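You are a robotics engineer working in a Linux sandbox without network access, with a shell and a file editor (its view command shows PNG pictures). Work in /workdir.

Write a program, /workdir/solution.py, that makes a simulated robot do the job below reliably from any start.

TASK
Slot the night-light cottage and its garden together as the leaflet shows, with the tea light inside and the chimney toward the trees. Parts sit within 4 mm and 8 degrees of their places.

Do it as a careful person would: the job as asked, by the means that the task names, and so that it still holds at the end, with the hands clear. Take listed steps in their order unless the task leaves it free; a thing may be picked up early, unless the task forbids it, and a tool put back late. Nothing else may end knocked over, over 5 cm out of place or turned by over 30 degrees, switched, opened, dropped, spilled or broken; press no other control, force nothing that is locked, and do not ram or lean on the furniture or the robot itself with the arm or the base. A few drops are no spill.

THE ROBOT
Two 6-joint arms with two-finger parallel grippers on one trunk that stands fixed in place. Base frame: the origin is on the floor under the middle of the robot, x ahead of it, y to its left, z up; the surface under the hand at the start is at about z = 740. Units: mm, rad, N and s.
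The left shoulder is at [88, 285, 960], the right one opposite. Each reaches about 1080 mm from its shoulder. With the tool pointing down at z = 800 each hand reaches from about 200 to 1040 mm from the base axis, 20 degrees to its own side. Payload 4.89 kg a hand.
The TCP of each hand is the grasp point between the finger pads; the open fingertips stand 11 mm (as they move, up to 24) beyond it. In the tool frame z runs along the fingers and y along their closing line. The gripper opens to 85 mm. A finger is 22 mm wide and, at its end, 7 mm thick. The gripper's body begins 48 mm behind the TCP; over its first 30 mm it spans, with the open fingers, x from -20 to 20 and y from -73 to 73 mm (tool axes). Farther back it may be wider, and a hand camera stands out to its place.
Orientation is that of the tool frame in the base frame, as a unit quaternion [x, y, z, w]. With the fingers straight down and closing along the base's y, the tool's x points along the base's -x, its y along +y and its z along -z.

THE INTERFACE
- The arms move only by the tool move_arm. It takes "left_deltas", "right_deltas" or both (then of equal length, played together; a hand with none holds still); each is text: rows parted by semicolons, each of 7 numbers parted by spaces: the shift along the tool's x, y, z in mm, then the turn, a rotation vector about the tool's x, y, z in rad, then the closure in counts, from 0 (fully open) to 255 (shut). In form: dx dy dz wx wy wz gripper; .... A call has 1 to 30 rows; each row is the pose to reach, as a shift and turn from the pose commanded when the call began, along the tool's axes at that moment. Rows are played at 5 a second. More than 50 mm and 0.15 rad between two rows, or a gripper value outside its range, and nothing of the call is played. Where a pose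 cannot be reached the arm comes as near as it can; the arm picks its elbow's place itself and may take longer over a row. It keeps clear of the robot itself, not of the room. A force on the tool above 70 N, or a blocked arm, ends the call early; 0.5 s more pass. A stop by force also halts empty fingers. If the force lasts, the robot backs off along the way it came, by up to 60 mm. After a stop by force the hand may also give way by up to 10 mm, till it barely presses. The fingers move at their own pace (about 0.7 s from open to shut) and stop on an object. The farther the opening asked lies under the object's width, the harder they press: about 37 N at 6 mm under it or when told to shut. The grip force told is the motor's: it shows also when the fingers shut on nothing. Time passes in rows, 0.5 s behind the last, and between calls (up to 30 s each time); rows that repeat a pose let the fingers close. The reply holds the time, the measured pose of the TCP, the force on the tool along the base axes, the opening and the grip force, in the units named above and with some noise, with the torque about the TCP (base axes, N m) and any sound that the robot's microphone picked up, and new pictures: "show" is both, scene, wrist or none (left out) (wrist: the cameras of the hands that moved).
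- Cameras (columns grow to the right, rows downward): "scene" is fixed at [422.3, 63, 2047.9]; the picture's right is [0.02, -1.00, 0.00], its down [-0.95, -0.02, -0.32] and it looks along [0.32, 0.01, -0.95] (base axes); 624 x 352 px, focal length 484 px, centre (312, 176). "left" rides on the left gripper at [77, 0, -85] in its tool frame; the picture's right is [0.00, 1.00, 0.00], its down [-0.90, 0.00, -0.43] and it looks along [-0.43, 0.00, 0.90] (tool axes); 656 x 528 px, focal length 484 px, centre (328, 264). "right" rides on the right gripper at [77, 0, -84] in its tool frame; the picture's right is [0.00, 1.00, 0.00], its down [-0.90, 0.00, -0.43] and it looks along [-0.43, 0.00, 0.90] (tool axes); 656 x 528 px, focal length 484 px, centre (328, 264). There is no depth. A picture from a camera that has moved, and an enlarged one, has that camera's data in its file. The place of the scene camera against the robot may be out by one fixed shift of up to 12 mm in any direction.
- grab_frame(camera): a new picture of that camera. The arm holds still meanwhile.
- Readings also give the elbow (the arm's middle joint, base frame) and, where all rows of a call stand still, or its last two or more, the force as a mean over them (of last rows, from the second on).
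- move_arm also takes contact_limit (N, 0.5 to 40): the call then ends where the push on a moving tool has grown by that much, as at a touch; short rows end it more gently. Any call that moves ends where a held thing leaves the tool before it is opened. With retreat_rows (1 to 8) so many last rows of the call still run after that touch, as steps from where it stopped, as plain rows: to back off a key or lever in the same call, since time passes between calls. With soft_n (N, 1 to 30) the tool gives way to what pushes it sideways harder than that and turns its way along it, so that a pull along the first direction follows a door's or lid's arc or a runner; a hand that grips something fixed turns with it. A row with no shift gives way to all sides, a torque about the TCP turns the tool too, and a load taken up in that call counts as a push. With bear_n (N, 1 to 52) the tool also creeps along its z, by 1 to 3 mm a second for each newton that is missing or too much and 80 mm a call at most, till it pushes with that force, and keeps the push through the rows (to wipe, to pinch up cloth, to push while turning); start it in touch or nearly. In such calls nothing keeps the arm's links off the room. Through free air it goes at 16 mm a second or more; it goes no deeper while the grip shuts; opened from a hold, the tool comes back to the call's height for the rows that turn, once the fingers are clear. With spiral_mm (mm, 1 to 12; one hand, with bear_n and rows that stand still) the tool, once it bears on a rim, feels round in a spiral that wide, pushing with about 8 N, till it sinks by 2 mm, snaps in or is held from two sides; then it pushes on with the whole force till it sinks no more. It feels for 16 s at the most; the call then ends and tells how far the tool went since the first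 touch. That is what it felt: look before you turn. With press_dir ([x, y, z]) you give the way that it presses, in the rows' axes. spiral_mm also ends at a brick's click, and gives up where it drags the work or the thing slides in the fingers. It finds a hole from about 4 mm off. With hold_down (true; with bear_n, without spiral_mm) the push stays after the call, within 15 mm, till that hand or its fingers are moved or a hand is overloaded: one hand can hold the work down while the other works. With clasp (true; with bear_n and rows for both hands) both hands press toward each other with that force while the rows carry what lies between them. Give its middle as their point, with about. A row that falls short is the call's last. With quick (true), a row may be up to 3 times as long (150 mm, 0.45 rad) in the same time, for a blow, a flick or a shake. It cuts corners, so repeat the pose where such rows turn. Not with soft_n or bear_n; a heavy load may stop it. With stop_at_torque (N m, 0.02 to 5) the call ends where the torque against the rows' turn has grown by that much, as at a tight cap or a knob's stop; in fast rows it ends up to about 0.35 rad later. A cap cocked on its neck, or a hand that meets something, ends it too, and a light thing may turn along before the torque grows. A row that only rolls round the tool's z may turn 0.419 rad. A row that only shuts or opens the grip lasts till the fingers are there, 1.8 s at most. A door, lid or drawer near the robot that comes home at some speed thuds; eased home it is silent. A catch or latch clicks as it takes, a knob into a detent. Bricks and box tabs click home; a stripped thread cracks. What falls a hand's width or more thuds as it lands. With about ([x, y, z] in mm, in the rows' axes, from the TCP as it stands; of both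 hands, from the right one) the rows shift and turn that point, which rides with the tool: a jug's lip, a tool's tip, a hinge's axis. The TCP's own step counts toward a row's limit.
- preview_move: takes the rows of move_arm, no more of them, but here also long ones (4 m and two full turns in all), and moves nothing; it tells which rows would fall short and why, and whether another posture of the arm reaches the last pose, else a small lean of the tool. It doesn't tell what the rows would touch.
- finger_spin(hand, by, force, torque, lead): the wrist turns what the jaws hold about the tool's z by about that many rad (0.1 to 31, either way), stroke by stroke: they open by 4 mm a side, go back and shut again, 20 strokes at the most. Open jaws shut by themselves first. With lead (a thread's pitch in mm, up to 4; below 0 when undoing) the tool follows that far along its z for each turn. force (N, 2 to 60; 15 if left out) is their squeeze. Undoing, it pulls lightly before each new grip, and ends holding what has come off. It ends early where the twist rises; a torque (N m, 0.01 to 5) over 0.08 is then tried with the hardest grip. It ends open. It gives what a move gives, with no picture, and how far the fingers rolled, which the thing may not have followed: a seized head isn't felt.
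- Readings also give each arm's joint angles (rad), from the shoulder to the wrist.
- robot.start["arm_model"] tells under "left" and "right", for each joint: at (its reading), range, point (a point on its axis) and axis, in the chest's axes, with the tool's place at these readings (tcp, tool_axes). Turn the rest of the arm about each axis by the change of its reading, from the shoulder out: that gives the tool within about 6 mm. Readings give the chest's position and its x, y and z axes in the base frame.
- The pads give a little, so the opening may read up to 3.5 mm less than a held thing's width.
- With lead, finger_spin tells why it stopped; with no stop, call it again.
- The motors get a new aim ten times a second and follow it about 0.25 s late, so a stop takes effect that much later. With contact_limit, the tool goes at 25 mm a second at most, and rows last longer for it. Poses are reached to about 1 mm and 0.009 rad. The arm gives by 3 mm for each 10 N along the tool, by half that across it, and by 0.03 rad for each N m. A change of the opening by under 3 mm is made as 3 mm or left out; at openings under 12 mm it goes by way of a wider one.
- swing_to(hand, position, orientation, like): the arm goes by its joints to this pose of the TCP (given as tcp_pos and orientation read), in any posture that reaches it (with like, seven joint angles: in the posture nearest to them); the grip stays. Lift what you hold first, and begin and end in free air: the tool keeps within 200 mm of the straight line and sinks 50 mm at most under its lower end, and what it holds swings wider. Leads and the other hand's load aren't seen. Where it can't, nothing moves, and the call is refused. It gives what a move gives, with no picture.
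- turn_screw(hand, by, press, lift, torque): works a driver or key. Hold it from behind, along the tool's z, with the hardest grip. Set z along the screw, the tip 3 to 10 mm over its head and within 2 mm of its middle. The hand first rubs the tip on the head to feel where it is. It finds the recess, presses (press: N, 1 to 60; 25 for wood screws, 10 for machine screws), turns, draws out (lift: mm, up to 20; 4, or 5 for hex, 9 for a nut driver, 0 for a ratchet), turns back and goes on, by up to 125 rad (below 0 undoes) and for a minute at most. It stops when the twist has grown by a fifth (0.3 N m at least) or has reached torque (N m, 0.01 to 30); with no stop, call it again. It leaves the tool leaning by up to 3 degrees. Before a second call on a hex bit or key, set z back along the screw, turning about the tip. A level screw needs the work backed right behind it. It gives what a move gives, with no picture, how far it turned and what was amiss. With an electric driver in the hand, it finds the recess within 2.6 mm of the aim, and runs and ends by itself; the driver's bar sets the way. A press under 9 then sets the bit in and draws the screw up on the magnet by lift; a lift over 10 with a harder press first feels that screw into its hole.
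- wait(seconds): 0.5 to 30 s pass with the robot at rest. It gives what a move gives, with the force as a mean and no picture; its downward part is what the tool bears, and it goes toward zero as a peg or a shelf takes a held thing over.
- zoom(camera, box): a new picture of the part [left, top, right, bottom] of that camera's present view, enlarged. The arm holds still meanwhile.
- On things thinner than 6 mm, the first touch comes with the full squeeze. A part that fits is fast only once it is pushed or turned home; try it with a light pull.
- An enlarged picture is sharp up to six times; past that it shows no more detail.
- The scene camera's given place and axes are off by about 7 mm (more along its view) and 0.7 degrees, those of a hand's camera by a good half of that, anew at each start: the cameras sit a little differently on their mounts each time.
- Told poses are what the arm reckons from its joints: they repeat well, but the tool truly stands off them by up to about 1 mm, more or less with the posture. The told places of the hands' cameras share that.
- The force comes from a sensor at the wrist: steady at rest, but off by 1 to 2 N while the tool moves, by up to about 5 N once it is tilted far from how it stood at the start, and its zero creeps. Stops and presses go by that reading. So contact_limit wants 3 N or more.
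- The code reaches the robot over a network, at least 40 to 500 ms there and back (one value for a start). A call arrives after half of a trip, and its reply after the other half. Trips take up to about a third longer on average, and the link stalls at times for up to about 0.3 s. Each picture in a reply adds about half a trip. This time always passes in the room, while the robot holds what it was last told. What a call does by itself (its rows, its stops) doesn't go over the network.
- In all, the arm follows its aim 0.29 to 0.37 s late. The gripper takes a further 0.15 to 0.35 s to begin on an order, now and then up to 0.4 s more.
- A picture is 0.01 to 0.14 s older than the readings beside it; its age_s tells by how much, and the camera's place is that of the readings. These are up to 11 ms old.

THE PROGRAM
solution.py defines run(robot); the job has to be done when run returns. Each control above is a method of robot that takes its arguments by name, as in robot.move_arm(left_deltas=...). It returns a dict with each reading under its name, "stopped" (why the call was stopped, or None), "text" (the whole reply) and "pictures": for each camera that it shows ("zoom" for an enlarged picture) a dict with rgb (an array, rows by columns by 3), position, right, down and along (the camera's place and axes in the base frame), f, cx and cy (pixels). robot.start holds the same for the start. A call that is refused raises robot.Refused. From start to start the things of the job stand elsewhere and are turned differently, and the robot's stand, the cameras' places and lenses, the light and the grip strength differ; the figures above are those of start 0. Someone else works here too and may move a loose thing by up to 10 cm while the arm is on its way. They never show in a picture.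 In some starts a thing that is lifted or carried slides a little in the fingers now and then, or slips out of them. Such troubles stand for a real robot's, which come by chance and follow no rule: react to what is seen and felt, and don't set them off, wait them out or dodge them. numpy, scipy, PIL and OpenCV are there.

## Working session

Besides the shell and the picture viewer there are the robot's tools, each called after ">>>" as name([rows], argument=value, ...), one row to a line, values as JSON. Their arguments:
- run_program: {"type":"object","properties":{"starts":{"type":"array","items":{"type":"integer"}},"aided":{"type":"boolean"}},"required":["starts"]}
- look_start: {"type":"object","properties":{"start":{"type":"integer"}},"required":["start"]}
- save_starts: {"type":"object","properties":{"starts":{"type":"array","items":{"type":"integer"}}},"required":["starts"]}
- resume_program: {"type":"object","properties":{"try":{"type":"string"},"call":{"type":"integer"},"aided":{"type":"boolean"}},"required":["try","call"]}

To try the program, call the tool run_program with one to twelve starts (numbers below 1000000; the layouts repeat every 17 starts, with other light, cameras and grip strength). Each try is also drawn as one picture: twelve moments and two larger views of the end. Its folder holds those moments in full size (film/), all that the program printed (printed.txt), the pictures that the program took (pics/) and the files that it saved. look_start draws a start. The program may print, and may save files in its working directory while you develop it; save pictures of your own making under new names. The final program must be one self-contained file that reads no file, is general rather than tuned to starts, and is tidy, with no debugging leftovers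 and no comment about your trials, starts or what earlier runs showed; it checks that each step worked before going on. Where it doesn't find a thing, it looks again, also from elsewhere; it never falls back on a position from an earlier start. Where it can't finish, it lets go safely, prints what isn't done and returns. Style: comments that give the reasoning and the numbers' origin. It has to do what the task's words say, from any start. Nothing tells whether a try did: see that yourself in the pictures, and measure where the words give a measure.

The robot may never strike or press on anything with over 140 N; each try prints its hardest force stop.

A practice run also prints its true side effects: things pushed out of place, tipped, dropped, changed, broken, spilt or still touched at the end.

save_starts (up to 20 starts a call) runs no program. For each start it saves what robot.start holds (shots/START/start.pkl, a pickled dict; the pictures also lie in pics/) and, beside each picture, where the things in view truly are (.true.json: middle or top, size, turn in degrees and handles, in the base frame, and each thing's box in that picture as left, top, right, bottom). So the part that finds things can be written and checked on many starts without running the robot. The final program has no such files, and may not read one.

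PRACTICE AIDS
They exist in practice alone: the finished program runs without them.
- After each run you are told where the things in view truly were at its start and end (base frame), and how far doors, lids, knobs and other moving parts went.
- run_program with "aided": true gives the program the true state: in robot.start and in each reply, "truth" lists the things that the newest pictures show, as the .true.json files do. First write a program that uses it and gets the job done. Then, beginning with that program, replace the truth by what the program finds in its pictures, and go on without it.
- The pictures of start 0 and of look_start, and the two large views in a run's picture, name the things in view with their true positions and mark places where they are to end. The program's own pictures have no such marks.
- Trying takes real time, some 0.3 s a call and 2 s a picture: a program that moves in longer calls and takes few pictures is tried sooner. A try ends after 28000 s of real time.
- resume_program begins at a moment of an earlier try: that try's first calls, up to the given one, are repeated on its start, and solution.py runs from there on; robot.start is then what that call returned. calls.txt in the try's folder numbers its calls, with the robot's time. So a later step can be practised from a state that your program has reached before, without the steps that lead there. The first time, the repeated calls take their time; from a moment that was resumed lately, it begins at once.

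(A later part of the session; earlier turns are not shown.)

```bash
cd /workdir; ls dev dev/src; wc -l dev/src/*; cat dev/build.sh; cat dev/src/a_head.py dev/src/b_shapes.py
```

```text
dev:
a.png
b.png
build.sh
c.png
cal0.pkl
cal1.pkl
colours.npy
dv.py
fix5.pkl
found_17.pkl
found_18.pkl
found_19.pkl
found_21.pkl
found_22.pkl
found_23.pkl
found_24.pkl
found_25.pkl
found_t3.pkl
lib0.py
m0.png
m1.png
m2.png
mm.py
mont.py
o1.txt
o2.txt
p_door.png
p_fence.png
p_gable.png
p_gcrown.png
p_roof.png
p_tcrown.png
p_toad.png
p_tstem.png
reach.py
rect.py
src
t1.py
t10.py
t2.py
t3.py
t4.py
t5.py
t6.py
t7.py
t8.py
t9.py
world1.pkl
x_collect.py

dev/src:
a_head.py
b_shapes.py
c_vision.py
d_search.py
e_arms.py
f_grips.py
   95 dev/src/a_head.py
  347 dev/src/b_shapes.py
  266 dev/src/c_vision.py
  133 dev/src/d_search.py
  189 dev/src/e_arms.py
  203 dev/src/f_grips.py
 1233 total
#!/bin/bash
# build.sh [extra files...] : joins dev/src into solution.py
cd /workdir; cat dev/src/*.py "$@" > solution.py; python3 -m py_compile solution.py && wc -l solution.py
"""Slots the night-light cottage and its garden together, in the order of the leaflet.

The kit is known by its shapes. Every thing is found by fitting its shape to the hand cameras'
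pictures, and is looked at again before it is gripped, while it is held and after it is let go.
Lengths are in mm; a pose is a 4 x 4 matrix in the robot's base frame.
"""
import functools
import itertools
import math

import cv2
import numpy as np
from scipy.spatial import ConvexHull, cKDTree
from scipy.spatial.transform import Rotation

X, Y, Z = np.eye(3)
HANDS = ('left', 'right')
OTHER = {'left': 'right', 'right': 'left'}
TABLE = 740.0                            # the height of the table's top, from the robot's description


class Trouble(Exception):
    """A step did not work out; the caller looks again and tries anew."""


# ---------------------------------------------------------------- poses

def pose(p=(0, 0, 0), R=None):
    T = np.eye(4)
    T[:3, 3] = p
    if R is not None:
        T[:3, :3] = R
    return T


def shift(x=0.0, y=0.0, z=0.0):
    return pose((x, y, z))


def turn(axis, degrees):
    return pose(R=cv2.Rodrigues(np.radians(degrees) * np.asarray(axis, float))[0])


def twist(xi):
    """The pose of a shift xi[:3] and a rotation vector xi[3:]."""
    return pose(xi[:3], cv2.Rodrigues(np.array(xi[3:], float))[0])


def untwist(T):
    return np.r_[T[:3, 3], Rotation.from_matrix(T[:3, :3]).as_rotvec()]


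def inv(T):
    return pose(-T[:3, :3].T @ T[:3, 3], T[:3, :3].T)


def apply(T, points):
    return np.asarray(points, float) @ T[:3, :3].T + T[:3, 3]


def moved(T, by):
    """T shifted along the base axes."""
    return pose(T[:3, 3] + by, T[:3, :3])


def unit(v):
    v = np.asarray(v, float)
    return v / np.maximum(np.linalg.norm(v, axis=-1, keepdims=True), 1e-9)


def angle(a, b):
    return np.degrees(np.arccos(np.clip(unit(a) @ unit(b), -1, 1)))


def gap(A, B):
    """Distance (mm) and angle (degrees) between two poses."""
    xi = untwist(inv(A) @ B)
    return np.linalg.norm(xi[:3]), np.degrees(np.linalg.norm(xi[3:]))


def yaw_of(T):
    return np.degrees(np.arctan2(T[1, 0], T[0, 0]))


def tool_pose(p, along, closing):
    """The tool at p, its fingers pointing 'along' and closing as nearly as can be along 'closing'."""
    z = unit(along)
    x = unit(np.cross(closing, z))
    return pose(p, np.c_[x, np.cross(z, x), z])


def between(A, B, share):
    """The pose part of the way from A to B: a straight shift and an even turn."""
    return A @ twist(untwist(inv(A) @ B) * share)


# ---------------------------------------------------------------- shapes

# Each material's tone on an upright face and on a level one, as the cameras show it on average.
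# A tone is the mean logarithm of the counts, then log(red / green) and log(blue / green).
TONES = {
    'table': ((4.3, 0.29, -0.35), (4.78, 0.26, -0.32)), 'rack': ((4.4, 0.35, -0.43), (5.1, 0.24, -0.35)),
    'lawn': ((4.7, -0.12, -0.4), (5.2, -0.12, -0.37)), 'ply': ((4.8, 0.17, -0.32), (5.35, 0.11, -0.25)),
    'cut': ((3.85, 0.3, -0.24), (4.44, 0.27, -0.18)), 'cream': ((4.89, 0.14, -0.23), (5.4, 0.07, -0.14)),
    'pane': ((4.55, 0.25, -0.72), (5.1, 0.18, -0.7)), 'pink': ((4.67, 0.36, -0.08), (5.22, 0.28, -0.03)),
    'tile': ((4.05, 0.86, -0.22), (4.75, 0.75, -0.14)), 'green': ((4.33, -0.24, -0.54), (4.8, -0.28, -0.48)),
    'teal': ((4.42, -0.52, -0.11), (4.9, -0.56, -0.05)), 'picket': ((5.05, 0.11, -0.14), (5.5, 0.02, -0.05)),
    'stone': ((4.47, 0.07, -0.09), (5.08, 0.02, -0.03)), 'pot': ((4.59, 0.49, -0.36), (5.03, 0.42, -0.34)),
    'cap': ((4.3, 1.05, -0.24), (4.85, 0.88, -0.13)), 'stalk': ((4.5, 0.2, -0.29), (5.3, 0.09, -0.18)),
    'wax': ((5.0, 0.05, -0.15), (5.5, 0.0, -0.04)), 'flame': ((4.95, 0.26, -0.72), (5.2, 0.2, -0.6)),
    'paper': ((5.1, 0.05, -0.1), (5.5, 0.02, -0.06)), 'pad': ((3.8, 0.13, -0.18), (4.1, 0.1, -0.12)),
    'other': ((3.7, 0.14, -0.16), (4.0, 0.1, -0.12)),
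}
MATERIAL = {name: i for i, name in enumerate(TONES)}
STANDING = pose(R=np.c_[X, Z, -Y])     # an outline's (x, y) become a standing plate's (x, z)
END_ON = pose(R=np.c_[Y, Z, X])        # an outline's (x, y) become the (y, z) of a cross section


def loop_area(loop):
    """The vector normal to a flat loop whose length is the loop's area."""
    return np.cross(loop, np.roll(loop, -1, 0)).sum(0) / 2


def wound(outline, sense=1):
    """The outline running anticlockwise, or for sense -1 clockwise."""
    flat = np.c_[np.asarray(outline, float), np.zeros(len(outline))]
    return flat if loop_area(flat)[2] * sense > 0 else flat[::-1]


def mirrored(half):
    """A whole outline from the points of its right half."""
    return list(half) + [(-x, y) for x, y in half[::-1] if x > 0]


def rectangle(x, y, half_x, half_y, radius=0):
    arc = np.radians([0, 30, 60, 90] if radius else [0])
    return [(x + sx * (half_x - radius) + radius * np.cos(a + k * np.pi / 2),
             y + sy * (half_y - radius) + radius * np.sin(a + k * np.pi / 2))
            for k, (sx, sy) in enumerate([(1, 1), (-1, 1), (-1, -1), (1, -1)]) for a in arc]


def circle(x, y, radius, corners=20):
    return [(x + radius * np.cos(a), y + radius * np.sin(a)) for a in np.arange(corners) * 2 * np.pi / corners]


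class Shape:
    """Flat faces with a material each; the cameras are matched to the edges between them."""

    def __init__(self):
        self.faces, self.materials, self.painted = [], [], []

    def face(self, loops, material, painted=False):
        self.faces.append([np.asarray(loop, float) for loop in loops])
        self.materials.append(MATERIAL[material])
        self.painted.append(painted)

    def paint(self, outline, height, material, frame=np.eye(4), holes=(), sense=1):
        """A patch of colour on a face."""
        loops = [wound(outline, sense)] + [wound(hole, -sense) for hole in holes]
        self.face([apply(frame, loop + [0, 0, height]) for loop in loops], material, True)
        return self

    def prism(self, outline, low, high, face, rim, frame=np.eye(4), holes=()):
        loops = [wound(outline)] + [wound(hole, -1) for hole in holes]
        top = [apply(frame, loop + [0, 0, high]) for loop in loops]
        bottom = [apply(frame, loop + [0, 0, low]) for loop in loops]
        self.face(top, face)
        self.face([loop[::-1] for loop in bottom], face)
        for t, b in zip(top, bottom):
            for i in range(len(t)):
                self.face([[b[i - 1], b[i], t[i], t[i - 1]]], rim)
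        return self

    def lathe(self, profile, material, corners=20):
        """A round body from its (radius, height) points, bottom first."""
        rings = [np.c_[circle(0, 0, r, corners), np.full(corners, h)] for r, h in profile]
        self.face([rings[0][::-1]], material)
        self.face([rings[-1]], material)
        for b, t in zip(rings, rings[1:]):
            for i in range(corners):
                self.face([[b[i - 1], b[i], t[i], t[i - 1]]], material)
        return self

    def done(self):
        self.materials, self.painted = np.array(self.materials), np.array(self.painted)
        self.normals = unit([loop_area(loops[0]) for loops in self.faces])
        self.anchors = np.array([loops[0].mean(0) for loops in self.faces])
        self.corners = np.vstack([loop for loops in self.faces for loop in loops])
        ends = np.cumsum([0] + [len(loop) for loops in self.faces for loop in loops])
        spans = iter(zip(ends, ends[1:]))
        self.spans = [[next(spans) for _ in loops] for loops in self.faces]
        self.low, self.high = self.corners.min(0), self.corners.max(0)
        self.middle = (self.low + self.high) / 2
        self.radius = np.linalg.norm(self.corners - self.middle, axis=1).max()
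        return self

    def edges(self):
        """Points along all edges: place, direction, the faces on both sides, and the length each stands for."""
        shared = {}
        for i, loops in enumerate(self.faces):
            for loop in loops:
                for a, b in zip(loop, np.roll(loop, -1, 0)):
                    key = frozenset((tuple(np.round(a, 2)), tuple(np.round(b, 2))))
                    shared.setdefault(key, [a, b]).append(i)
        spacing, rows = np.clip(self.radius / 20, 1.2, 4), []
        for a, b, *sides in shared.values():
            length = np.linalg.norm(b - a)
            n = max(1, round(length / spacing))
            rows += [np.r_[a + (b - a) * (k + 0.5) / n, unit(b - a), sides[0], sides[-1], length / n] for k in range(n)]
        rows = np.array(rows)
        return rows[:, :3], rows[:, 3:6], rows[:, 6].astype(int), rows[:, 7].astype(int), rows[:, 8]

    def skin(self):
        """Points strewn over all faces, with the face that each lies on."""
        spacing, points, owners = np.clip(self.radius / 12, 2, 5), [], []
        for i, loops in enumerate(self.faces):
            frame = tool_pose(self.anchors[i], self.normals[i], loops[0][1] - loops[0][0])
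            flat = [apply(inv(frame), loop)[:, :2].astype(np.float32) for loop in loops]
            low, size = flat[0].min(0), np.ptp(flat[0], axis=0)
            counts = np.maximum(1, np.round(size / spacing)).astype(int)
            for cell in itertools.product(*map(range, counts)):
                p = tuple(map(float, low + (np.array(cell) + 0.5) / counts * size))
                inside = [cv2.pointPolygonTest(loop, p, False) > 0 for loop in flat]
                if inside[0] and not any(inside[1:]):
                    points.append(apply(frame, p + (0,)))
                    owners.append(i)
        return np.array(points), np.array(owners)

    def rests(self):
        """The directions that can point down when it lies on a level top, and how likely each is."""
        hull, centre = ConvexHull(self.corners), self.skin[0].mean(0)
        normals, heights = hull.equations[:, :3], -hull.equations @ np.r_[centre, 1]
        steady = np.all(heights[:, None] * normals @ normals.T <= heights + 0.01, axis=1)
        chances = np.linalg.norm([loop_area(self.corners[s]) for s in hull.simplices], axis=1) / heights ** 2 * steady
        return normals, chances / chances.sum()

    def cloud(self):
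        """Points that stand for the whole body where it must not be hit."""
        points = np.vstack([self.corners, self.edges[0], self.skin[0]])
        return points[np.unique(np.round(points / 2), axis=0, return_index=True)[1]]


# The kit, measured in enlarged pictures against its catalogue sizes. All plates are 5 thick and
# stand in their own (x, z) plane, lowest edge at z = 0. Tabs are 10.5 long, slots 5.4 wide.
PLY = 5.0
TAB = 10.5
BASE_TOP = 16.0
RECESS_DEPTH = 6.0
COTTAGE = (-45.0, 26.0)                  # the cottage's middle on the base; x runs toward the trees
GABLE_X = 44.0                           # the gables stand this far from that middle
WALL_Y = 28.0                            # and the walls this far
TREES = {'teal': (76.0, -20.0), 'green': (74.0, 38.0)}
FENCES = [(-86.0, -64.0), (-4.0, -64.0), (76.0, -64.0)]
TOADSTOOLS = [(-102.0, -36.0), (26.0, -34.0)]
ROOF_RISE = 44.1                         # the eaves' lower edge over the base
NOTCH_X = 26.0                           # the chimney's notch in the ridge
RACK_TOP, RACK_FLOOR = 15.0, 4.5
RACKS = {'wall rack': [('door wall', 0, -60), ('window wall', 0, -20), ('gable', 0, 20), ('gable', 0, 60)],
         'tree rack': [('fence', -45, -60), ('fence', 45, -60), ('fence', 0, -20), ('teal crown', -42, 20),
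                       ('teal stem', 42, 20), ('green stem', -42, 60), ('green crown', 42, 60)]}


def plate(outline, material, holes=(), panes=()):
    shape = Shape().prism(outline, -PLY / 2, PLY / 2, material, 'cut', STANDING, holes)
    for x, z in panes:
        for dx, dz, side in itertools.product((-4.6, 4.6), (-5.0, 5.0), (1, -1)):
            shape.paint(rectangle(x + dx, z + dz, 3.4, 4.0), side * 2.55, 'pane', STANDING, sense=side)
    return shape.done()


def tab(x, half):
    """A tab's points from left to right, with its chamfers."""
    return [(x - half, TAB), (x - half, 1.8), (x - half + 1.8, 0), (x + half - 1.8, 0), (x + half, 1.8), (x + half, TAB)]


def wall_shape(foot, panes):
    upper = [(56, TAB), (56, 66.5), (48.9, 66.5), (46.7, 63.3), (46.7, 38.5), (41.3, 38.5), (41.3, 63.3), (39.1, 66.5)]
    return plate(mirrored(foot + upper), 'cream', panes=[(x, 41.6) for x in panes])


def gable_shape():
    half = [(23, 0), (25.3, 3.4), (25.3, 28), (30.7, 28), (30.7, 3.4), (33, 0), (40, 0), (40, 49.4), (0, 83)]
    return plate(mirrored(half), 'pink', panes=[(0, 28.5)])


def stem_shape(material, half_width, height, half_top):
    top, floor = TAB + height, TAB + height / 2
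    return plate(mirrored(tab(0, 11)[3:] + [(half_width, TAB), (half_width, TAB + 2.7), (half_top, top), (5.2, top),
                                            (3.2, top - 3), (3.2, floor)]), material)


def crown_shape(material, half_width, height, slot):
    half = [(3.2, slot), (3.2, 3), (5.2, 0), (half_width, 0), (half_width, 2.7), (1.9, height)]
    return plate(mirrored(half), material)


def fence_shape():
    half = tab(0, 20)[3:] + [(30, TAB)]
    for x in (26.3, 15.78, 5.26):
        half += [(x + 3.7, 32.7), (x, 36.5), (x - 3.7, 32.7), (x - 3.7, 28.7)] + [(x - 6.82, 28.7)] * (x > 6)
    return plate(mirrored(half), 'picket', [rectangle(10.52 * k, 20.5, 1.56, 4) for k in range(-2, 3)])


def roof_shape():
    shape = Shape().prism(mirrored([(0, 38.9), (46.3, 0), (49, 0), (49, 4.3), (0, 45.4)]), -62, 62, 'tile', 'tile', END_ON)
    a, b = NOTCH_X - 9.3, NOTCH_X + 9.3
    ridge = [(-53, 43.3), (53, 43.3), (53, 61), (b + 1.2, 61), (b, 59), (b, 54.7), (a, 54.7), (a, 59), (a - 1.2, 61), (-53, 61)]
    shape.prism(ridge, -PLY / 2, PLY / 2, 'tile', 'cut', STANDING)
    for x in (-38, 38):
        shape.prism([(-15.5, 25.9), (15.5, 25.9), (0, 38.9)], x - 2.5, x + 2.5, 'rack', 'cut', END_ON)
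    return shape.done()


def chimney_shape():
    fork = mirrored([(2.8, 15), (2.8, 3.8), (7.5, 0), (10, 0), (10, 36)])
    shape = Shape().prism(fork, -9, 9, 'stone', 'stone', END_ON)
    return shape.lathe([(5, 36), (4.4, 42.5), (5.2, 44)], 'pot', 12).done()


def light_shape():
    shape = Shape().lathe([(18.4, 0), (19, 0.8), (18.9, 16.6)], 'wax', 28)
    return shape.lathe([(2.8, 16.6), (4.5, 22), (3, 29), (0.7, 34)], 'flame', 10).done()


def toadstool_shape():
    shape = Shape().lathe([(3.2, 0), (4, 1), (4, 21.5)], 'stalk', 14)
    return shape.lathe([(10.5, 21.5), (11, 22), (11, 26), (9.8, 29.8), (6.6, 32.8), (2, 34.2)], 'cap').done()


def base_shape():
    x, y = COTTAGE
    slots = [(x, y + WALL_Y, 30.2), (x - 26, y - WALL_Y, 11.2), (x + 26, y - WALL_Y, 11.2)]
    garden = [(*p, 11.2) for p in TREES.values()] + [(*p, 20.2) for p in FENCES]
    holes = [rectangle(*slot, 2.7) for slot in slots + garden] + [circle(*p, 4.2, 12) for p in TOADSTOOLS]
    shape = Shape().prism(rectangle(0, 0, 122, 80, 6), 0, BASE_TOP, 'ply', 'cut', holes=holes + [circle(x, y, 19.5, 28)])
    shape.paint(circle(x, y, 19.5, 28), BASE_TOP - RECESS_DEPTH, 'ply')
    bare = [(-53, -77), (-53, -5.2), (-92, -5.2), (-92, 57.2), (2, 57.2), (2, -5.2), (-37, -5.2), (-37, -77)]
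    lawn = rectangle(0, 0, 119, 77, 4)
    spared = [rectangle(u, v, half + 0.7, 3.4) for u, v, half in garden] + [circle(*p, 4.9, 12) for p in TOADSTOOLS]
    return shape.paint(lawn[:12] + bare + lawn[12:], BASE_TOP + 0.02, 'lawn', holes=spared).done()


def rack_shape(half_x, half_slot):
    slots = [rectangle(0, y, half_slot, 3) for y in (-60, -20, 20, 60)]
    return Shape().prism(rectangle(0, 0, half_x, 78, 4), 0, RACK_TOP, 'rack', 'rack', holes=slots).done()


def tray_shape():
    holes = [circle(x, -22, 4.5, 12) for x in (-30, 30)]
    return Shape().prism(rectangle(0, 0, 84, 42, 3), 0, 15, 'rack', 'rack', holes=holes).done()


def leaflet_shape():
    """An A3 sheet that stands like a tent, leaning back by 28 degrees; its lower edge lies along y."""
    shape = Shape().prism([(0, 0), (175, 0), (139, 262)], -210, 210, 'other', 'other', STANDING)
    shape.materials[2] = MATERIAL['paper']
    return shape.done()


ARCH = [(9 * np.cos(a), 37.5 + 9 * np.sin(a)) for a in np.radians([90, 67, 45, 22, 0])]
SHAPES = {
    'base': base_shape(), 'wall rack': rack_shape(68, 63.5), 'tree rack': rack_shape(84, 79), 'tray': tray_shape(),
    'leaflet': leaflet_shape(), 'tea light': light_shape(), 'roof': roof_shape(), 'chimney': chimney_shape(), 'toadstool': toadstool_shape(),
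    'door wall': wall_shape([(0, 46.5)] + ARCH[1:] + [(9, TAB)] + tab(26, 11), (-26, 26)),
    'window wall': wall_shape(tab(0, 30)[3:], (-25, 0, 25)), 'gable': gable_shape(), 'fence': fence_shape(),
    'teal stem': stem_shape('teal', 21, 44, 9.2), 'green stem': stem_shape('green', 25, 62, 9.4),
    'teal crown': crown_shape('teal', 21, 70, 22.6), 'green crown': crown_shape('green', 25, 90, 31.6),
}


class Thing:
    """A shape at a pose. It is 'slotted' in or 'resting' on the board 'on' (None: the table), 'leaning' or 'lost'."""

    def __init__(self, kind, T, shape=None, state='resting', on=None):
        self.kind, self.T, self.shape, self.state, self.on = kind, T, shape or SHAPES[kind], state, on

    @property
    def middle(self):
        return apply(self.T, self.shape.middle)

    @property
    def cloud(self):
        return apply(self.T, self.shape.cloud)


# ---------------------------------------------------------------- the gripper's shape

def fingertip(opening):
    """How far the fingertips stand beyond the TCP: they swing on 57 mm links."""
    return np.sqrt(57.15 ** 2 - (opening / 2 - 5.5) ** 2) - 32.6


@functools.lru_cache(maxsize=None)
def gripper_boxes(opening):
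    """The gripper as boxes (pose, half sizes) in the tool frame; the two pads come first, the camera last."""
    a, t = opening / 2, fingertip(opening)
    swing = np.arcsin((a - 5.5) / 57.15) - np.radians(33.7)
    knuckle = (30.6 + 31.8 * np.cos(swing), -83.1 - 31.8 * np.sin(swing))
    # Each link: its two ends in (y, z), half its thickness and half its width along x.
    links = [((a + 3.25, t), (a + 3.25, t - 37.5), 3.25, 11), ((a + 10.3, t - 7), (a + 10.3, t - 40), 4, 8),
             ((a + 1, t - 46), (a + 31, t - 50), 7.5, 14), ((a + 25.7, t - 51), knuckle, 8, 14),
             ((a + 7.8, t - 40), (12.7, -76.6), 6.5, 19.5), ((30.6, -83.1), knuckle, 9, 9)]
    boxes = []
    for (p, q, thick, wide), side in itertools.product(links, (1, -1)):
        p, q = np.array([0, side * p[0], p[1]]), np.array([0, side * q[0], q[1]])
        boxes.append((tool_pose((p + q) / 2, q - p, np.cross(q - p, X)), (wide, thick, np.linalg.norm(q - p) / 2)))
    # Palm (two boxes), body, wrist, the box opposite the camera, the camera's bracket, the camera.
    for x, z, half in [(0, -59, (20, 32, 11)), (0, -82, (24, 43, 13)), (0, -126, (38, 38, 34)), (0, -225, (45, 45, 65)),
                       (-42, -101, (14, 16, 20)), (50, -114, (20, 7, 14)), (77, -101, (19, 15, 19))]:
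        boxes.append((shift(x, 0, z), half))
    return np.array([box[0] for box in boxes]), np.array([box[1] for box in boxes], float)


@functools.lru_cache(maxsize=None)
def gripper_shape(opening, own_view):
    """The gripper as a camera sees it; its own camera sees only fingers and palm."""
    shape = Shape()
    frames, halves = gripper_boxes(opening)
    for frame, half in list(zip(frames, halves))[2:14 if own_view else None]:
        shape.prism(rectangle(0, 0, half[0] + 1, half[1] + 1), -half[2] - 1, half[2] + 1, 'other', 'other', frame)
    t = fingertip(opening)
    pad = [(11, t - 37.5), (-11, t - 37.5)] + rectangle(0, t - 10, 11, 10, 5)[7::-1]
    for side in (1, -1):
        ends = sorted((side * opening / 2, side * (opening / 2 + 6.5)))
        shape.prism(pad, *ends, 'pad', 'pad', STANDING)
    return shape.done()



@functools.lru_cache(maxsize=None)
def gripper_cloud(opening):
    """Points on the gripper's skin, in the tool frame."""
    points = []
    for frame, half in zip(*gripper_boxes(opening)):
        spacing = 4 if half.min() < 10 else 10
        grid = np.array(list(itertools.product(*[np.linspace(-h, h, int(2 * h / spacing) + 2) for h in half])))
        points.append(apply(frame, grid[np.any(np.abs(grid) == half, axis=1)]))
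    return np.vstack(points)
```

```bash
cd /workdir; cat dev/src/c_vision.py dev/src/d_search.py
```

```text
# ---------------------------------------------------------------- pictures

TO_TONE = np.array([[1 / 3, 1, 0], [1 / 3, -1, -1], [1 / 3, 0, 1]], np.float32)
TONE_TABLE = np.array(list(TONES.values()), np.float32)


def tone_of(materials, facing):
    """The tone to expect on faces whose normals rise by 'facing'; the light comes from above."""
    upright, level = TONE_TABLE[materials, 0], TONE_TABLE[materials, 1]
    return upright + (level - upright) * np.clip(facing, 0, 1).astype(np.float32)[..., None]


def misfit(tones, wanted):
    """How ill tones match, from 0 to 1. Shadow darkens and gloss pales, so those two count for less."""
    bright, red, blue = np.moveaxis(tones - wanted, -1, 0)
    vivid = np.hypot(wanted[..., 1], wanted[..., 2]) + 1e-3
    grain = 0.025 + 0.04 * np.maximum(4.3 - tones[..., 0], 0)
    pale = (red * wanted[..., 1] + blue * wanted[..., 2]) / vivid / (grain + 0.1 * vivid)
    hue = (red * wanted[..., 2] - blue * wanted[..., 1]) / vivid / (grain + 0.03 * vivid)
    square = np.maximum(bright * 5, bright * -2.5) ** 2 + pale ** 2 + hue ** 2
    return square / (square + 9)


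class View:
    """One picture with its camera. 'fix' corrects the told pose of the camera."""

    def __init__(self, picture, fix=np.eye(4), cast=np.zeros(3)):
        axes = np.c_[picture['right'], picture['down'], picture['along']]
        self.told = pose(picture['position'], Rotation.from_matrix(axes).as_matrix())
        self.T = self.told @ fix
        self.f, self.centre = picture['f'], np.array([picture['cx'], picture['cy']])
        self.rgb, self.cast = np.asarray(picture['rgb']), cast
        self.hands = []                  # the grippers as they stood, for they hide things

    @property
    def size(self):
        return np.array(self.rgb.shape[1::-1])

    def project(self, points):
        """Pixel places (0 at the picture's rim) and depths."""
        p = (np.asarray(points) - self.T[:3, 3]) @ self.T[:3, :3]
        return p[..., :2] / np.maximum(p[..., 2:], 1) * self.f + self.centre, p[..., 2]

    def ray(self, pixel):
        d = (np.asarray(pixel, float) - self.centre) / self.f
        return unit(np.concatenate([d, np.ones_like(d[..., :1])], -1) @ self.T[:3, :3].T)

    def on_level(self, pixel, z):
        d = self.ray(pixel)
        return self.T[:3, 3] + d * (z - self.T[2, 3]) / np.minimum(d[..., 2:], -0.05)

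    def inside(self, pixels, rim=0):
        return np.all((pixels > rim) & (pixels < self.size - rim), axis=-1)

    def logs(self):
        """Logarithms of the colours, in which shade is a mere offset; 10 counts keep grain in the dark down."""
        return np.log(cv2.GaussianBlur(self.rgb.astype(np.float32), (0, 0), 0.8) + 10)

    def tones(self, logs):
        return logs @ TO_TONE - self.cast.astype(np.float32)


def sample(image, pixels):
    """The image's values at pixel places of shape (n, m, 2)."""
    return cv2.remap(image, (pixels - 0.5).astype(np.float32), None, cv2.INTER_LINEAR, borderMode=cv2.BORDER_REPLICATE)


def clip_near(loop):
    """The part of a loop (camera frame) that lies in front of the camera."""
    kept = []
    for a, b in zip(loop, np.roll(loop, -1, 0)):
        if a[2] >= 5:
            kept.append(a)
        if (a[2] >= 5) != (b[2] >= 5):
            kept.append(a + (b - a) * (5 - a[2]) / (b[2] - a[2]))
    return np.array(kept).reshape(-1, 3)


class Drawing:
    """What a view should show: for each pixel the thing, its face, its material and 1 / depth."""

    def __init__(self, view, things):
        self.things = list(things) + view.hands
        width, height = view.size
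        self.nearness = np.zeros((height, width), np.float32)
        code = np.zeros((height, width), np.int32)
        owners, faces, materials, facing = [-1], [-1], [MATERIAL['table']], [1]
        xs, ys = [((np.arange(n) + 0.5 - c) / view.f).astype(np.float32) for n, c in zip(view.size, view.centre)]
        for number, thing in enumerate(self.things):
            shape, T = thing.shape, inv(view.T) @ thing.T
            corners, normals = apply(T, shape.corners), shape.normals @ T[:3, :3].T
            pixels = corners[:, :2] / np.maximum(corners[:, 2:], 5) * view.f + view.centre - 0.5
            cut = corners[:, 2].min() < 5
            if corners[:, 2].max() < 5 or not cut and (np.any(pixels.max(0) < 0) or np.any(pixels.min(0) > view.size)):
                continue
            fixed = np.round(np.clip(pixels, -2e4, 2e4) * 16).astype(np.int32)
            offsets = np.sum(normals * apply(T, shape.anchors), axis=1)
            for i in np.flatnonzero(offsets < -1e-3):
                loops = [fixed[a:b] for a, b in shape.spans[i]]
                if cut:
                    loops = [clip_near(corners[a:b]) for a, b in shape.spans[i]]
                    if len(loops[0]) < 3:
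                        continue
                    loops = [np.clip(p[:, :2] / p[:, 2:] * view.f + view.centre - 0.5, -2e4, 2e4) for p in loops if len(p)]
                    loops = [np.round(p * 16).astype(np.int32) for p in loops]
                x, y, w, h = cv2.boundingRect(loops[0])
                x0, y0 = max(x >> 4, 0), max(y >> 4, 0)
                x1, y1 = min((x + w >> 4) + 2, width), min((y + h >> 4) + 2, height)
                if x0 >= x1 or y0 >= y1:
                    continue
                mask = np.zeros((y1 - y0, x1 - x0), np.uint8)
                cv2.fillPoly(mask, [p - (x0 * 16, y0 * 16) for p in loops], 1, shift=4)
                a, b, c = (normals[i] / offsets[i]).astype(np.float32)
                near = a * xs[x0:x1] + (b * ys[y0:y1, None] + c)
                # Beyond its rim, the plane of a face seen edge-on would run far toward the camera.
                first, last = shape.spans[i][0]
                np.minimum(near, 1 / max(corners[first:last, 2].min(), 5), out=near)
                wins = (mask > 0) & (near > self.nearness[y0:y1, x0:x1])
                self.nearness[y0:y1, x0:x1][wins] = near[wins]
                code[y0:y1, x0:x1][wins] = len(owners)
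                owners.append(number)
                faces.append(i)
                materials.append(shape.materials[i])
                facing.append(thing.T[2, :3] @ shape.normals[i])
        self.code, self.owners, self.faces, self.materials = code, np.array(owners), np.array(faces), np.array(materials)
        self.tones = tone_of(self.materials, np.array(facing))

    def at(self, pixels):
        """Face codes and depths at pixel places."""
        x = np.clip(pixels[..., 0].astype(int), 0, self.code.shape[1] - 1)
        y = np.clip(pixels[..., 1].astype(int), 0, self.code.shape[0] - 1)
        return self.code[y, x], 1 / np.maximum(self.nearness[y, x], 1e-6)


class Outline:
    """The points of a thing's edges that a view should show, and where the picture has them."""
    SIDE = 4                             # pixels on each side of an edge whose colours are compared

    def __init__(self, view, drawing, thing):
        self.view, self.thing, shape = view, thing, thing.shape
        points, tangents, left, right, lengths = shape.edges
        eye = apply(inv(thing.T), view.T[:3, 3])
        front = np.sum(shape.normals * (eye - shape.anchors), axis=1) > 0
        smooth = np.sum(shape.normals[left] * shape.normals[right], axis=1) > np.cos(np.radians(50))
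        smooth &= (shape.materials[left] == shape.materials[right]) & (left != right)
        keep = np.flatnonzero((front[left] | front[right]) & ~(smooth & front[left] & front[right]))
        pixels, depths = view.project(apply(thing.T, points[keep]))
        step = view.project(apply(thing.T, points[keep] + 0.1 * tangents[keep]))[0] - pixels
        normals = unit(step[:, ::-1] * [-1, 1])
        codes, behind = drawing.at(pixels[:, None] + np.arange(-self.SIDE, self.SIDE + 1)[:, None] * normals[:, None])
        owners, faces = drawing.owners[codes], drawing.faces[codes]
        own = owners == drawing.things.index(thing)
        close = slice(self.SIDE - 2, self.SIDE + 3)
        adjoins = own & ((faces == left[keep, None]) | (faces == right[keep, None]))
        adjoins |= own & smooth[keep, None] & (np.abs(behind - depths[:, None]) < 6)
        hidden = (behind < depths[:, None] - 4) & ~own
        seen = (adjoins[:, close].any(1) & ~hidden[:, close].any(1) & (codes[:, self.SIDE - 2] != codes[:, self.SIDE + 2])
                & ~(drawing.materials[codes] == MATERIAL['other']).any(1) & view.inside(pixels, 4) & (depths > 20))
        self.points, self.normals, self.tones = points[keep][seen], normals[seen], drawing.tones[codes[seen]]
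        self.pixels, self.scale = pixels[seen], view.f / depths[seen]
        # An edge seen end-on, or a short one, counts for less.
        self.lengths = (lengths[keep] * np.linalg.norm(step, axis=1) * 10 * depths / view.f)[seen]

    def search(self, reach):
        """Finds each edge within 'reach' mm across itself: where the colour steps, between the expected colours."""
        if not len(self.points):
            self.found, self.quality = self.pixels, np.zeros(0)
            return self
        radius = np.clip(reach * self.scale, 2, 40)
        most, side = int(np.ceil(radius.max())) + 1, self.SIDE
        offsets = np.arange(-most - side, most + side + 1)
        line = self.pixels[:, None] + offsets[:, None] * self.normals[:, None]
        along = self.normals[:, None, ::-1] * [-1, 1]
        logs = sum(sample(self.view.logs, line + k * along) for k in (-1.2, 0, 1.2)) / 3
        # The place of an edge is taken in plain counts: logarithms would pull it toward the dark side.
        plain = np.exp(logs)
        slope = np.linalg.norm(plain[:, side + 1:1 - side] - plain[:, side - 1:-side - 1], axis=2)
        contrast = np.linalg.norm(logs[:, side + 2:2 - side] - logs[:, side - 2:-side - 2], axis=2)
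        tones, shifts = self.view.tones(logs), np.arange(2 * most + 1)
        wrong = sum(misfit(tones[:, shifts + k], self.tones[:, k, None]) for k in side + np.array([-4, -2, 2, 4])) / 4
        peak = np.zeros(slope.shape, bool)
        peak[:, 1:-1] = (slope[:, 1:-1] >= slope[:, :-2]) & (slope[:, 1:-1] > slope[:, 2:])
        away = np.abs(shifts - most) / radius[:, None]
        merit = np.where(peak & (away <= 1), np.minimum(contrast / 0.35, 1) - 1.5 * wrong - 0.25 * away ** 2, -9)
        best, rows = np.clip(merit.argmax(1), 1, 2 * most - 1), np.arange(len(logs))
        a, b, c = slope[rows, best - 1], slope[rows, best], slope[rows, best + 1]
        fine = np.clip((a - c) / np.minimum(2 * (a - 2 * b + c), -1e-6), -0.5, 0.5)
        self.found = self.pixels + (best - most + fine)[:, None] * self.normals
        self.quality = np.where(merit[rows, best] > -8, np.clip((contrast[rows, best] - 0.05) / 0.2, 0, 1)
                                * np.clip(1.9 - 2 * wrong[rows, best], 0.05, 1), 0)
        return self

    def errors(self):
        """How far each edge point is off (mm), its place, and the error's gradient by that place."""
        world = apply(self.thing.T, self.points)
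        pixels, depths = self.view.project(world)
        slant = np.sum(self.normals * (pixels - self.view.centre), axis=1) / self.view.f
        gradient = np.c_[self.normals, -slant] @ self.view.T[:3, :3].T
        return np.sum((pixels - self.found) * self.normals, axis=1) * depths / self.view.f, world, gradient

    def support(self):
        """The length of edge (mm) that the picture bears out, and the length that it should show."""
        near = np.abs(self.errors()[0]) < 0.5 + 1 / self.scale
        return np.array([np.sum(self.lengths * near * self.quality), np.sum(self.lengths)])


class Freedom:
    """A small unknown motion shared by some things or views, each with the frame that it is told in."""

    def __init__(self, members, mm, degrees):
        self.members = {id(body): (body, frame) for body, frame in members}
        self.spread = np.maximum(np.r_[np.ones(3) * mm, np.radians(np.ones(3) * degrees)], 1e-7)
        self.value = np.zeros(6)

    def move(self, xi):
        self.value += xi
        for key, (body, frame) in self.members.items():
            body.T = frame @ twist(xi) @ inv(frame) @ body.T
            self.members[key] = body, frame @ twist(xi)


def sliding(things, mm=10, degrees=10, rise=0.0):
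    """The freedom of things that lie on a level surface and move as one."""
    return Freedom([(thing, pose(things[0].middle)) for thing in things], (mm, mm, rise), (0, 0, degrees))


def floating(thing, mm=10, degrees=10):
    return Freedom([(thing, thing.T @ pose(thing.shape.middle))], mm, degrees)


def fit(views, scene, targets, freedoms, reaches=(4, 2, 0.8)):
    """Moves the freedoms until the targets' edges lie on the pictures' edges.

    Returns for each target the share of its edges that the pictures bear out, and their length.
    """
    for reach in reaches:
        outlines = []
        for view in views:
            drawing = Drawing(view, scene)
            outlines += [Outline(view, drawing, thing).search(reach) for thing in targets if thing in drawing.things]
        for tolerance in reach * np.array([1, 0.6, 0.4, 0.3]) if freedoms else ():
            H = np.diag(np.concatenate([freedom.spread ** -2.0 for freedom in freedoms]))
            g = H @ np.concatenate([freedom.value for freedom in freedoms])
            for outline in outlines:
                errors, world, gradient = outline.errors()
                J = np.zeros((len(errors), len(g)))
                for (k, freedom), (body, sign) in itertools.product(enumerate(freedoms), [(outline.thing, 1), (outline.view, -1)]):
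                    if id(body) in freedom.members:
                        frame = freedom.members[id(body)][1]
                        J[:, 6 * k:6 * k + 3] += sign * gradient @ frame[:3, :3]
                        J[:, 6 * k + 3:6 * k + 6] += sign * np.cross(world - frame[:3, 3], gradient) @ frame[:3, :3]
                # Each 3 mm of edge is good to about half a pixel, and the shapes to 0.2 mm.
                noise = np.hypot(0.2, 0.5 / outline.scale)
                weights = outline.quality * outline.lengths / 3 / noise ** 2
                weights = weights / (1 + (errors / np.maximum(tolerance, noise)) ** 2) ** 2
                H += J.T @ (J * weights[:, None])
                g += J.T @ (errors * weights)
            covariance = np.linalg.inv(H)
            for k, freedom in enumerate(freedoms):
                freedom.move(-covariance[6 * k:6 * k + 6] @ g)
                freedom.doubt = np.sqrt(np.diag(covariance)[6 * k:6 * k + 6])
    sums = [sum((o.support() for o in outlines if o.thing is thing), np.zeros(2)) for thing in targets]
    return [(good / max(total, 1e-6), total) for good, total in sums]


# ---------------------------------------------------------------- finding things

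# The material by which each thing is first spotted.
MARKS = {'base': 'lawn', 'leaflet': 'paper', 'wall rack': 'pink', 'tree rack': 'green', 'tray': 'rack', 'roof': 'tile',
         'tea light': 'wax', 'chimney': 'stone', 'toadstool': 'cap', 'door wall': 'cream', 'window wall': 'cream',
         'gable': 'pink', 'fence': 'picket', 'teal stem': 'teal', 'teal crown': 'teal', 'green stem': 'green',
         'green crown': 'green'}
BOARDS = ('base', 'wall rack', 'tree rack', 'tray')      # flat things that others may stand on
FIXTURES = BOARDS + ('leaflet',)                         # these are only ever found upright on the table


def ground(points, things):
    """The height of the table, or of a board on it, under each point."""
    heights = np.full(len(points), TABLE)
    for board in things:
        if board.kind in BOARDS:
            over = np.all(np.abs(apply(inv(board.T), points)[:, :2]) < board.shape.high[:2], axis=1)
            heights[over] = TABLE + board.shape.high[2]
    return heights


def within_arms(points):
    """Whether points lie where the job can be: ahead of the robot, and not far beyond the arms' reach."""
    return (points[..., 0] > 500) & (points[..., 0] < 1250) & (np.abs(points[..., 1]) < 650)


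class Search:
    """Looks for a thing, with those that ride on it, by the colours that the known things leave unexplained."""

    def __init__(self, views, known, group, near=None, radius=0):
        self.views, self.known, self.kind, self.shape = views, known, group[0].kind, group[0].shape
        self.mark, self.rng = MATERIAL[MARKS[self.kind]], np.random.default_rng(len(views) + len(known))
        skins = []
        for thing in group[1:] if self.kind in RACKS and group[1:] else group:      # a rack's wood is too like the table
            T, (points, faces) = pose(-self.shape.middle) @ inv(group[0].T) @ thing.T, thing.shape.skin
            shape, normals = thing.shape, thing.shape.normals[faces] @ T[:3, :3].T
            # A bare face under its paint is not seen; of the base, only the paint and the rim count.
            shown = shape.painted[faces] | (normals[:, 2] < 0.9) | (thing.kind != 'base')
            shown &= (normals[:, 2] > -0.9) | (thing.kind not in FIXTURES)
            skins.append(np.c_[apply(T, points), normals, shape.materials[faces]][shown & (shape.materials[faces] != MATERIAL['other'])])
        self.skin = self.rng.permutation(np.vstack(skins)).astype(np.float32)
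        self.hull = self.shape.corners[ConvexHull(self.shape.corners).vertices] - self.shape.middle
        self.maps = [self.unexplained(view) for view in views]
        self.spots = self.marked(near, radius)

    def unexplained(self, view):
        """For every other pixel: its tone, how ill the known things explain it, whether it can tell, and their depth."""
        drawing, tones = Drawing(view, self.known), view.tones(view.logs[::2, ::2])
        code = drawing.code[::2, ::2]
        blind = np.isin(drawing.materials, [MATERIAL[name] for name in ('other', 'pad', 'paper')])[code]
        blind = cv2.dilate(blind.astype(np.uint8), np.ones((5, 5), np.uint8)) > 0
        # The least misfit round about, so that a known thing's blurred rim leaves no trace.
        wrong = cv2.erode(misfit(tones, drawing.tones[code]), np.ones((2, 2), np.uint8))
        return np.dstack([tones, wrong, ~blind, 1 / np.maximum(drawing.nearness[::2, ::2], 1e-4)]).astype(np.float32)

    def gains(self, places, turns, count):
        """For each pose, how much better the pictures are explained with the thing in it: in all, and per area seen."""
        skin, turns = self.skin[:count], np.swapaxes(turns, 1, 2).astype(np.float32)
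        points, normals = skin[:, :3] @ turns + places[:, None].astype(np.float32), skin[:, 3:6] @ turns
        wanted, gain, area = tone_of(skin[:, 6].astype(int), normals[..., 2]), 0, 1e-6
        for view, chart in zip(self.views, self.maps):
            eye = view.T.astype(np.float32)
            rays = points - eye[:3, 3]
            local = rays @ eye[:3, :3]
            depths = np.maximum(local[..., 2], 1)
            pixels = (local[..., :2] / depths[..., None] * view.f + view.centre).astype(np.float32)
            facing = -np.einsum('ijk,ijk->ij', normals, rays) / depths
            i, j = np.nonzero((facing > 0) & view.inside(pixels, 1))
            there = chart[(pixels[i, j, 1] / 2).astype(int), (pixels[i, j, 0] / 2).astype(int)]
            weights = facing[i, j] * (400 / np.maximum(depths[i, j], 100)) ** 2 * there[:, 4] * (depths[i, j] < there[:, 5] + 3)
            gain = gain + np.bincount(i, weights * (there[:, 3] - misfit(there[:, :3], wanted[i, j])), len(places))
            area = area + np.bincount(i, weights, len(places))
        return gain / len(skin), gain / area

    def marked(self, near, radius):
        """The rays (origin, direction, weight) of the pixels that look more like the mark than like anything known."""
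        spots = []
        for view, chart in zip(self.views, self.maps):
            best = np.min([misfit(chart[..., :3], tone_of(self.mark, np.array(facing))) for facing in (0, 1)], axis=0)
            gain = cv2.blur((chart[..., 3] - best) * chart[..., 4], (3, 3))
            if self.kind not in FIXTURES:
                # A patch far larger than the thing (gloss, shadow, the wall) is no sign of it.
                width = int(2 * self.shape.radius * view.f / (view.T[2, 3] - TABLE)) + 3
                crowd = cv2.blur(np.maximum(gain, 0), (width, width))
                chart[..., 3] -= crowd
                gain -= crowd
            rows, columns = np.nonzero(gain > 0.12)
            pixels = np.c_[columns, rows] * 2.0 + 0.5
            landing = view.on_level(pixels, TABLE + 20)
            possible = within_arms(landing) & (near is None or np.linalg.norm(landing - near, axis=1) < radius)
            spots.append(np.c_[np.tile(view.T[:3, 3], (len(rows), 1)), view.ray(pixels), gain[rows, columns] ** 4][possible])
        return np.vstack(spots)

    def guesses(self, way, count):
        """Poses that put some point of the thing's mark on a pixel of that colour."""
        rng, spots = self.rng, self.spots
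        spots = spots[rng.choice(len(spots), count, p=spots[:, 6] / spots[:, 6].sum())]
        rests, chances = self.shape.rests
        down = {'upright': np.tile(-Z, (count, 1)), 'lying': rests[rng.choice(len(rests), count, p=chances)],
                'leaning': unit(rng.normal(size=(count, 3)))}[way]
        side = unit(np.cross(down, rng.normal(size=(count, 3))))
        turns = np.stack([side, np.cross(side, down), -down], axis=1)
        marks = self.skin[self.skin[:, 6] == self.mark, :3]
        offsets = np.einsum('nij,nj->ni', turns, marks[rng.integers(len(marks), size=count)])
        lift = (way == 'leaning') * rng.exponential(15, count) - (turns[:, 2] @ self.hull.T).min(1)
        heights = np.full(count, TABLE)
        for _ in range(2):
            reach = (heights + lift + offsets[:, 2] - spots[:, 2]) / np.minimum(spots[:, 5], -0.05)
            places = spots[:, :3] + spots[:, 3:6] * reach[:, None] - offsets
            heights = heights if self.kind in FIXTURES else ground(places, self.known)
        return places, turns

    def best(self, way):
        """The likeliest poses of the thing 'upright', 'lying' or 'leaning': many guesses, the best of them bred a few times."""
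        if not len(self.spots):
            return []
        (places, turns), size, leaning = self.guesses(way, 1200), self.shape.radius, way == 'leaning'
        for spread, keep, count in ((1, 24, 60), (0.6, 16, 80), (0.4, 12, 120), (0.25, 8, 160), (0.15, 6, 200), (0, 3, 300)):
            gains, kept = self.gains(places, turns, int(count * np.clip(size / 70, 1, 4)))[0], []
            for i in np.argsort(-gains)[:300]:
                apart = np.linalg.norm(places[kept] - places[i], axis=1) > 0.3 * size
                if len(kept) < keep and np.all(apart | (np.sum(turns[kept] * turns[i], axis=(1, 2)) < 2.75)):
                    kept.append(i)
            if not spread:
                return [pose(places[i], turns[i]) @ pose(-self.shape.middle) for i in kept if gains[i] > 0.6 * gains.max() > 0]
            family = np.repeat(kept, 400 // keep)
            noise = self.rng.normal(size=(2, len(family), 3)) * spread * self.rng.random((len(family), 1))
            noise[:, ::400 // keep] = 0
            places = places[family] + noise[0] * 0.35 * size
            turns = Rotation.from_rotvec(noise[1] * (leaning, leaning, 1) * 0.45).as_matrix() @ turns[family]
            lowest = (TABLE if self.kind in FIXTURES else ground(places, self.known)) - (turns[:, 2] @ self.hull.T).min(1)
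            places[:, 2] = np.maximum(places[:, 2], lowest - BASE_TOP) if leaning else lowest
```

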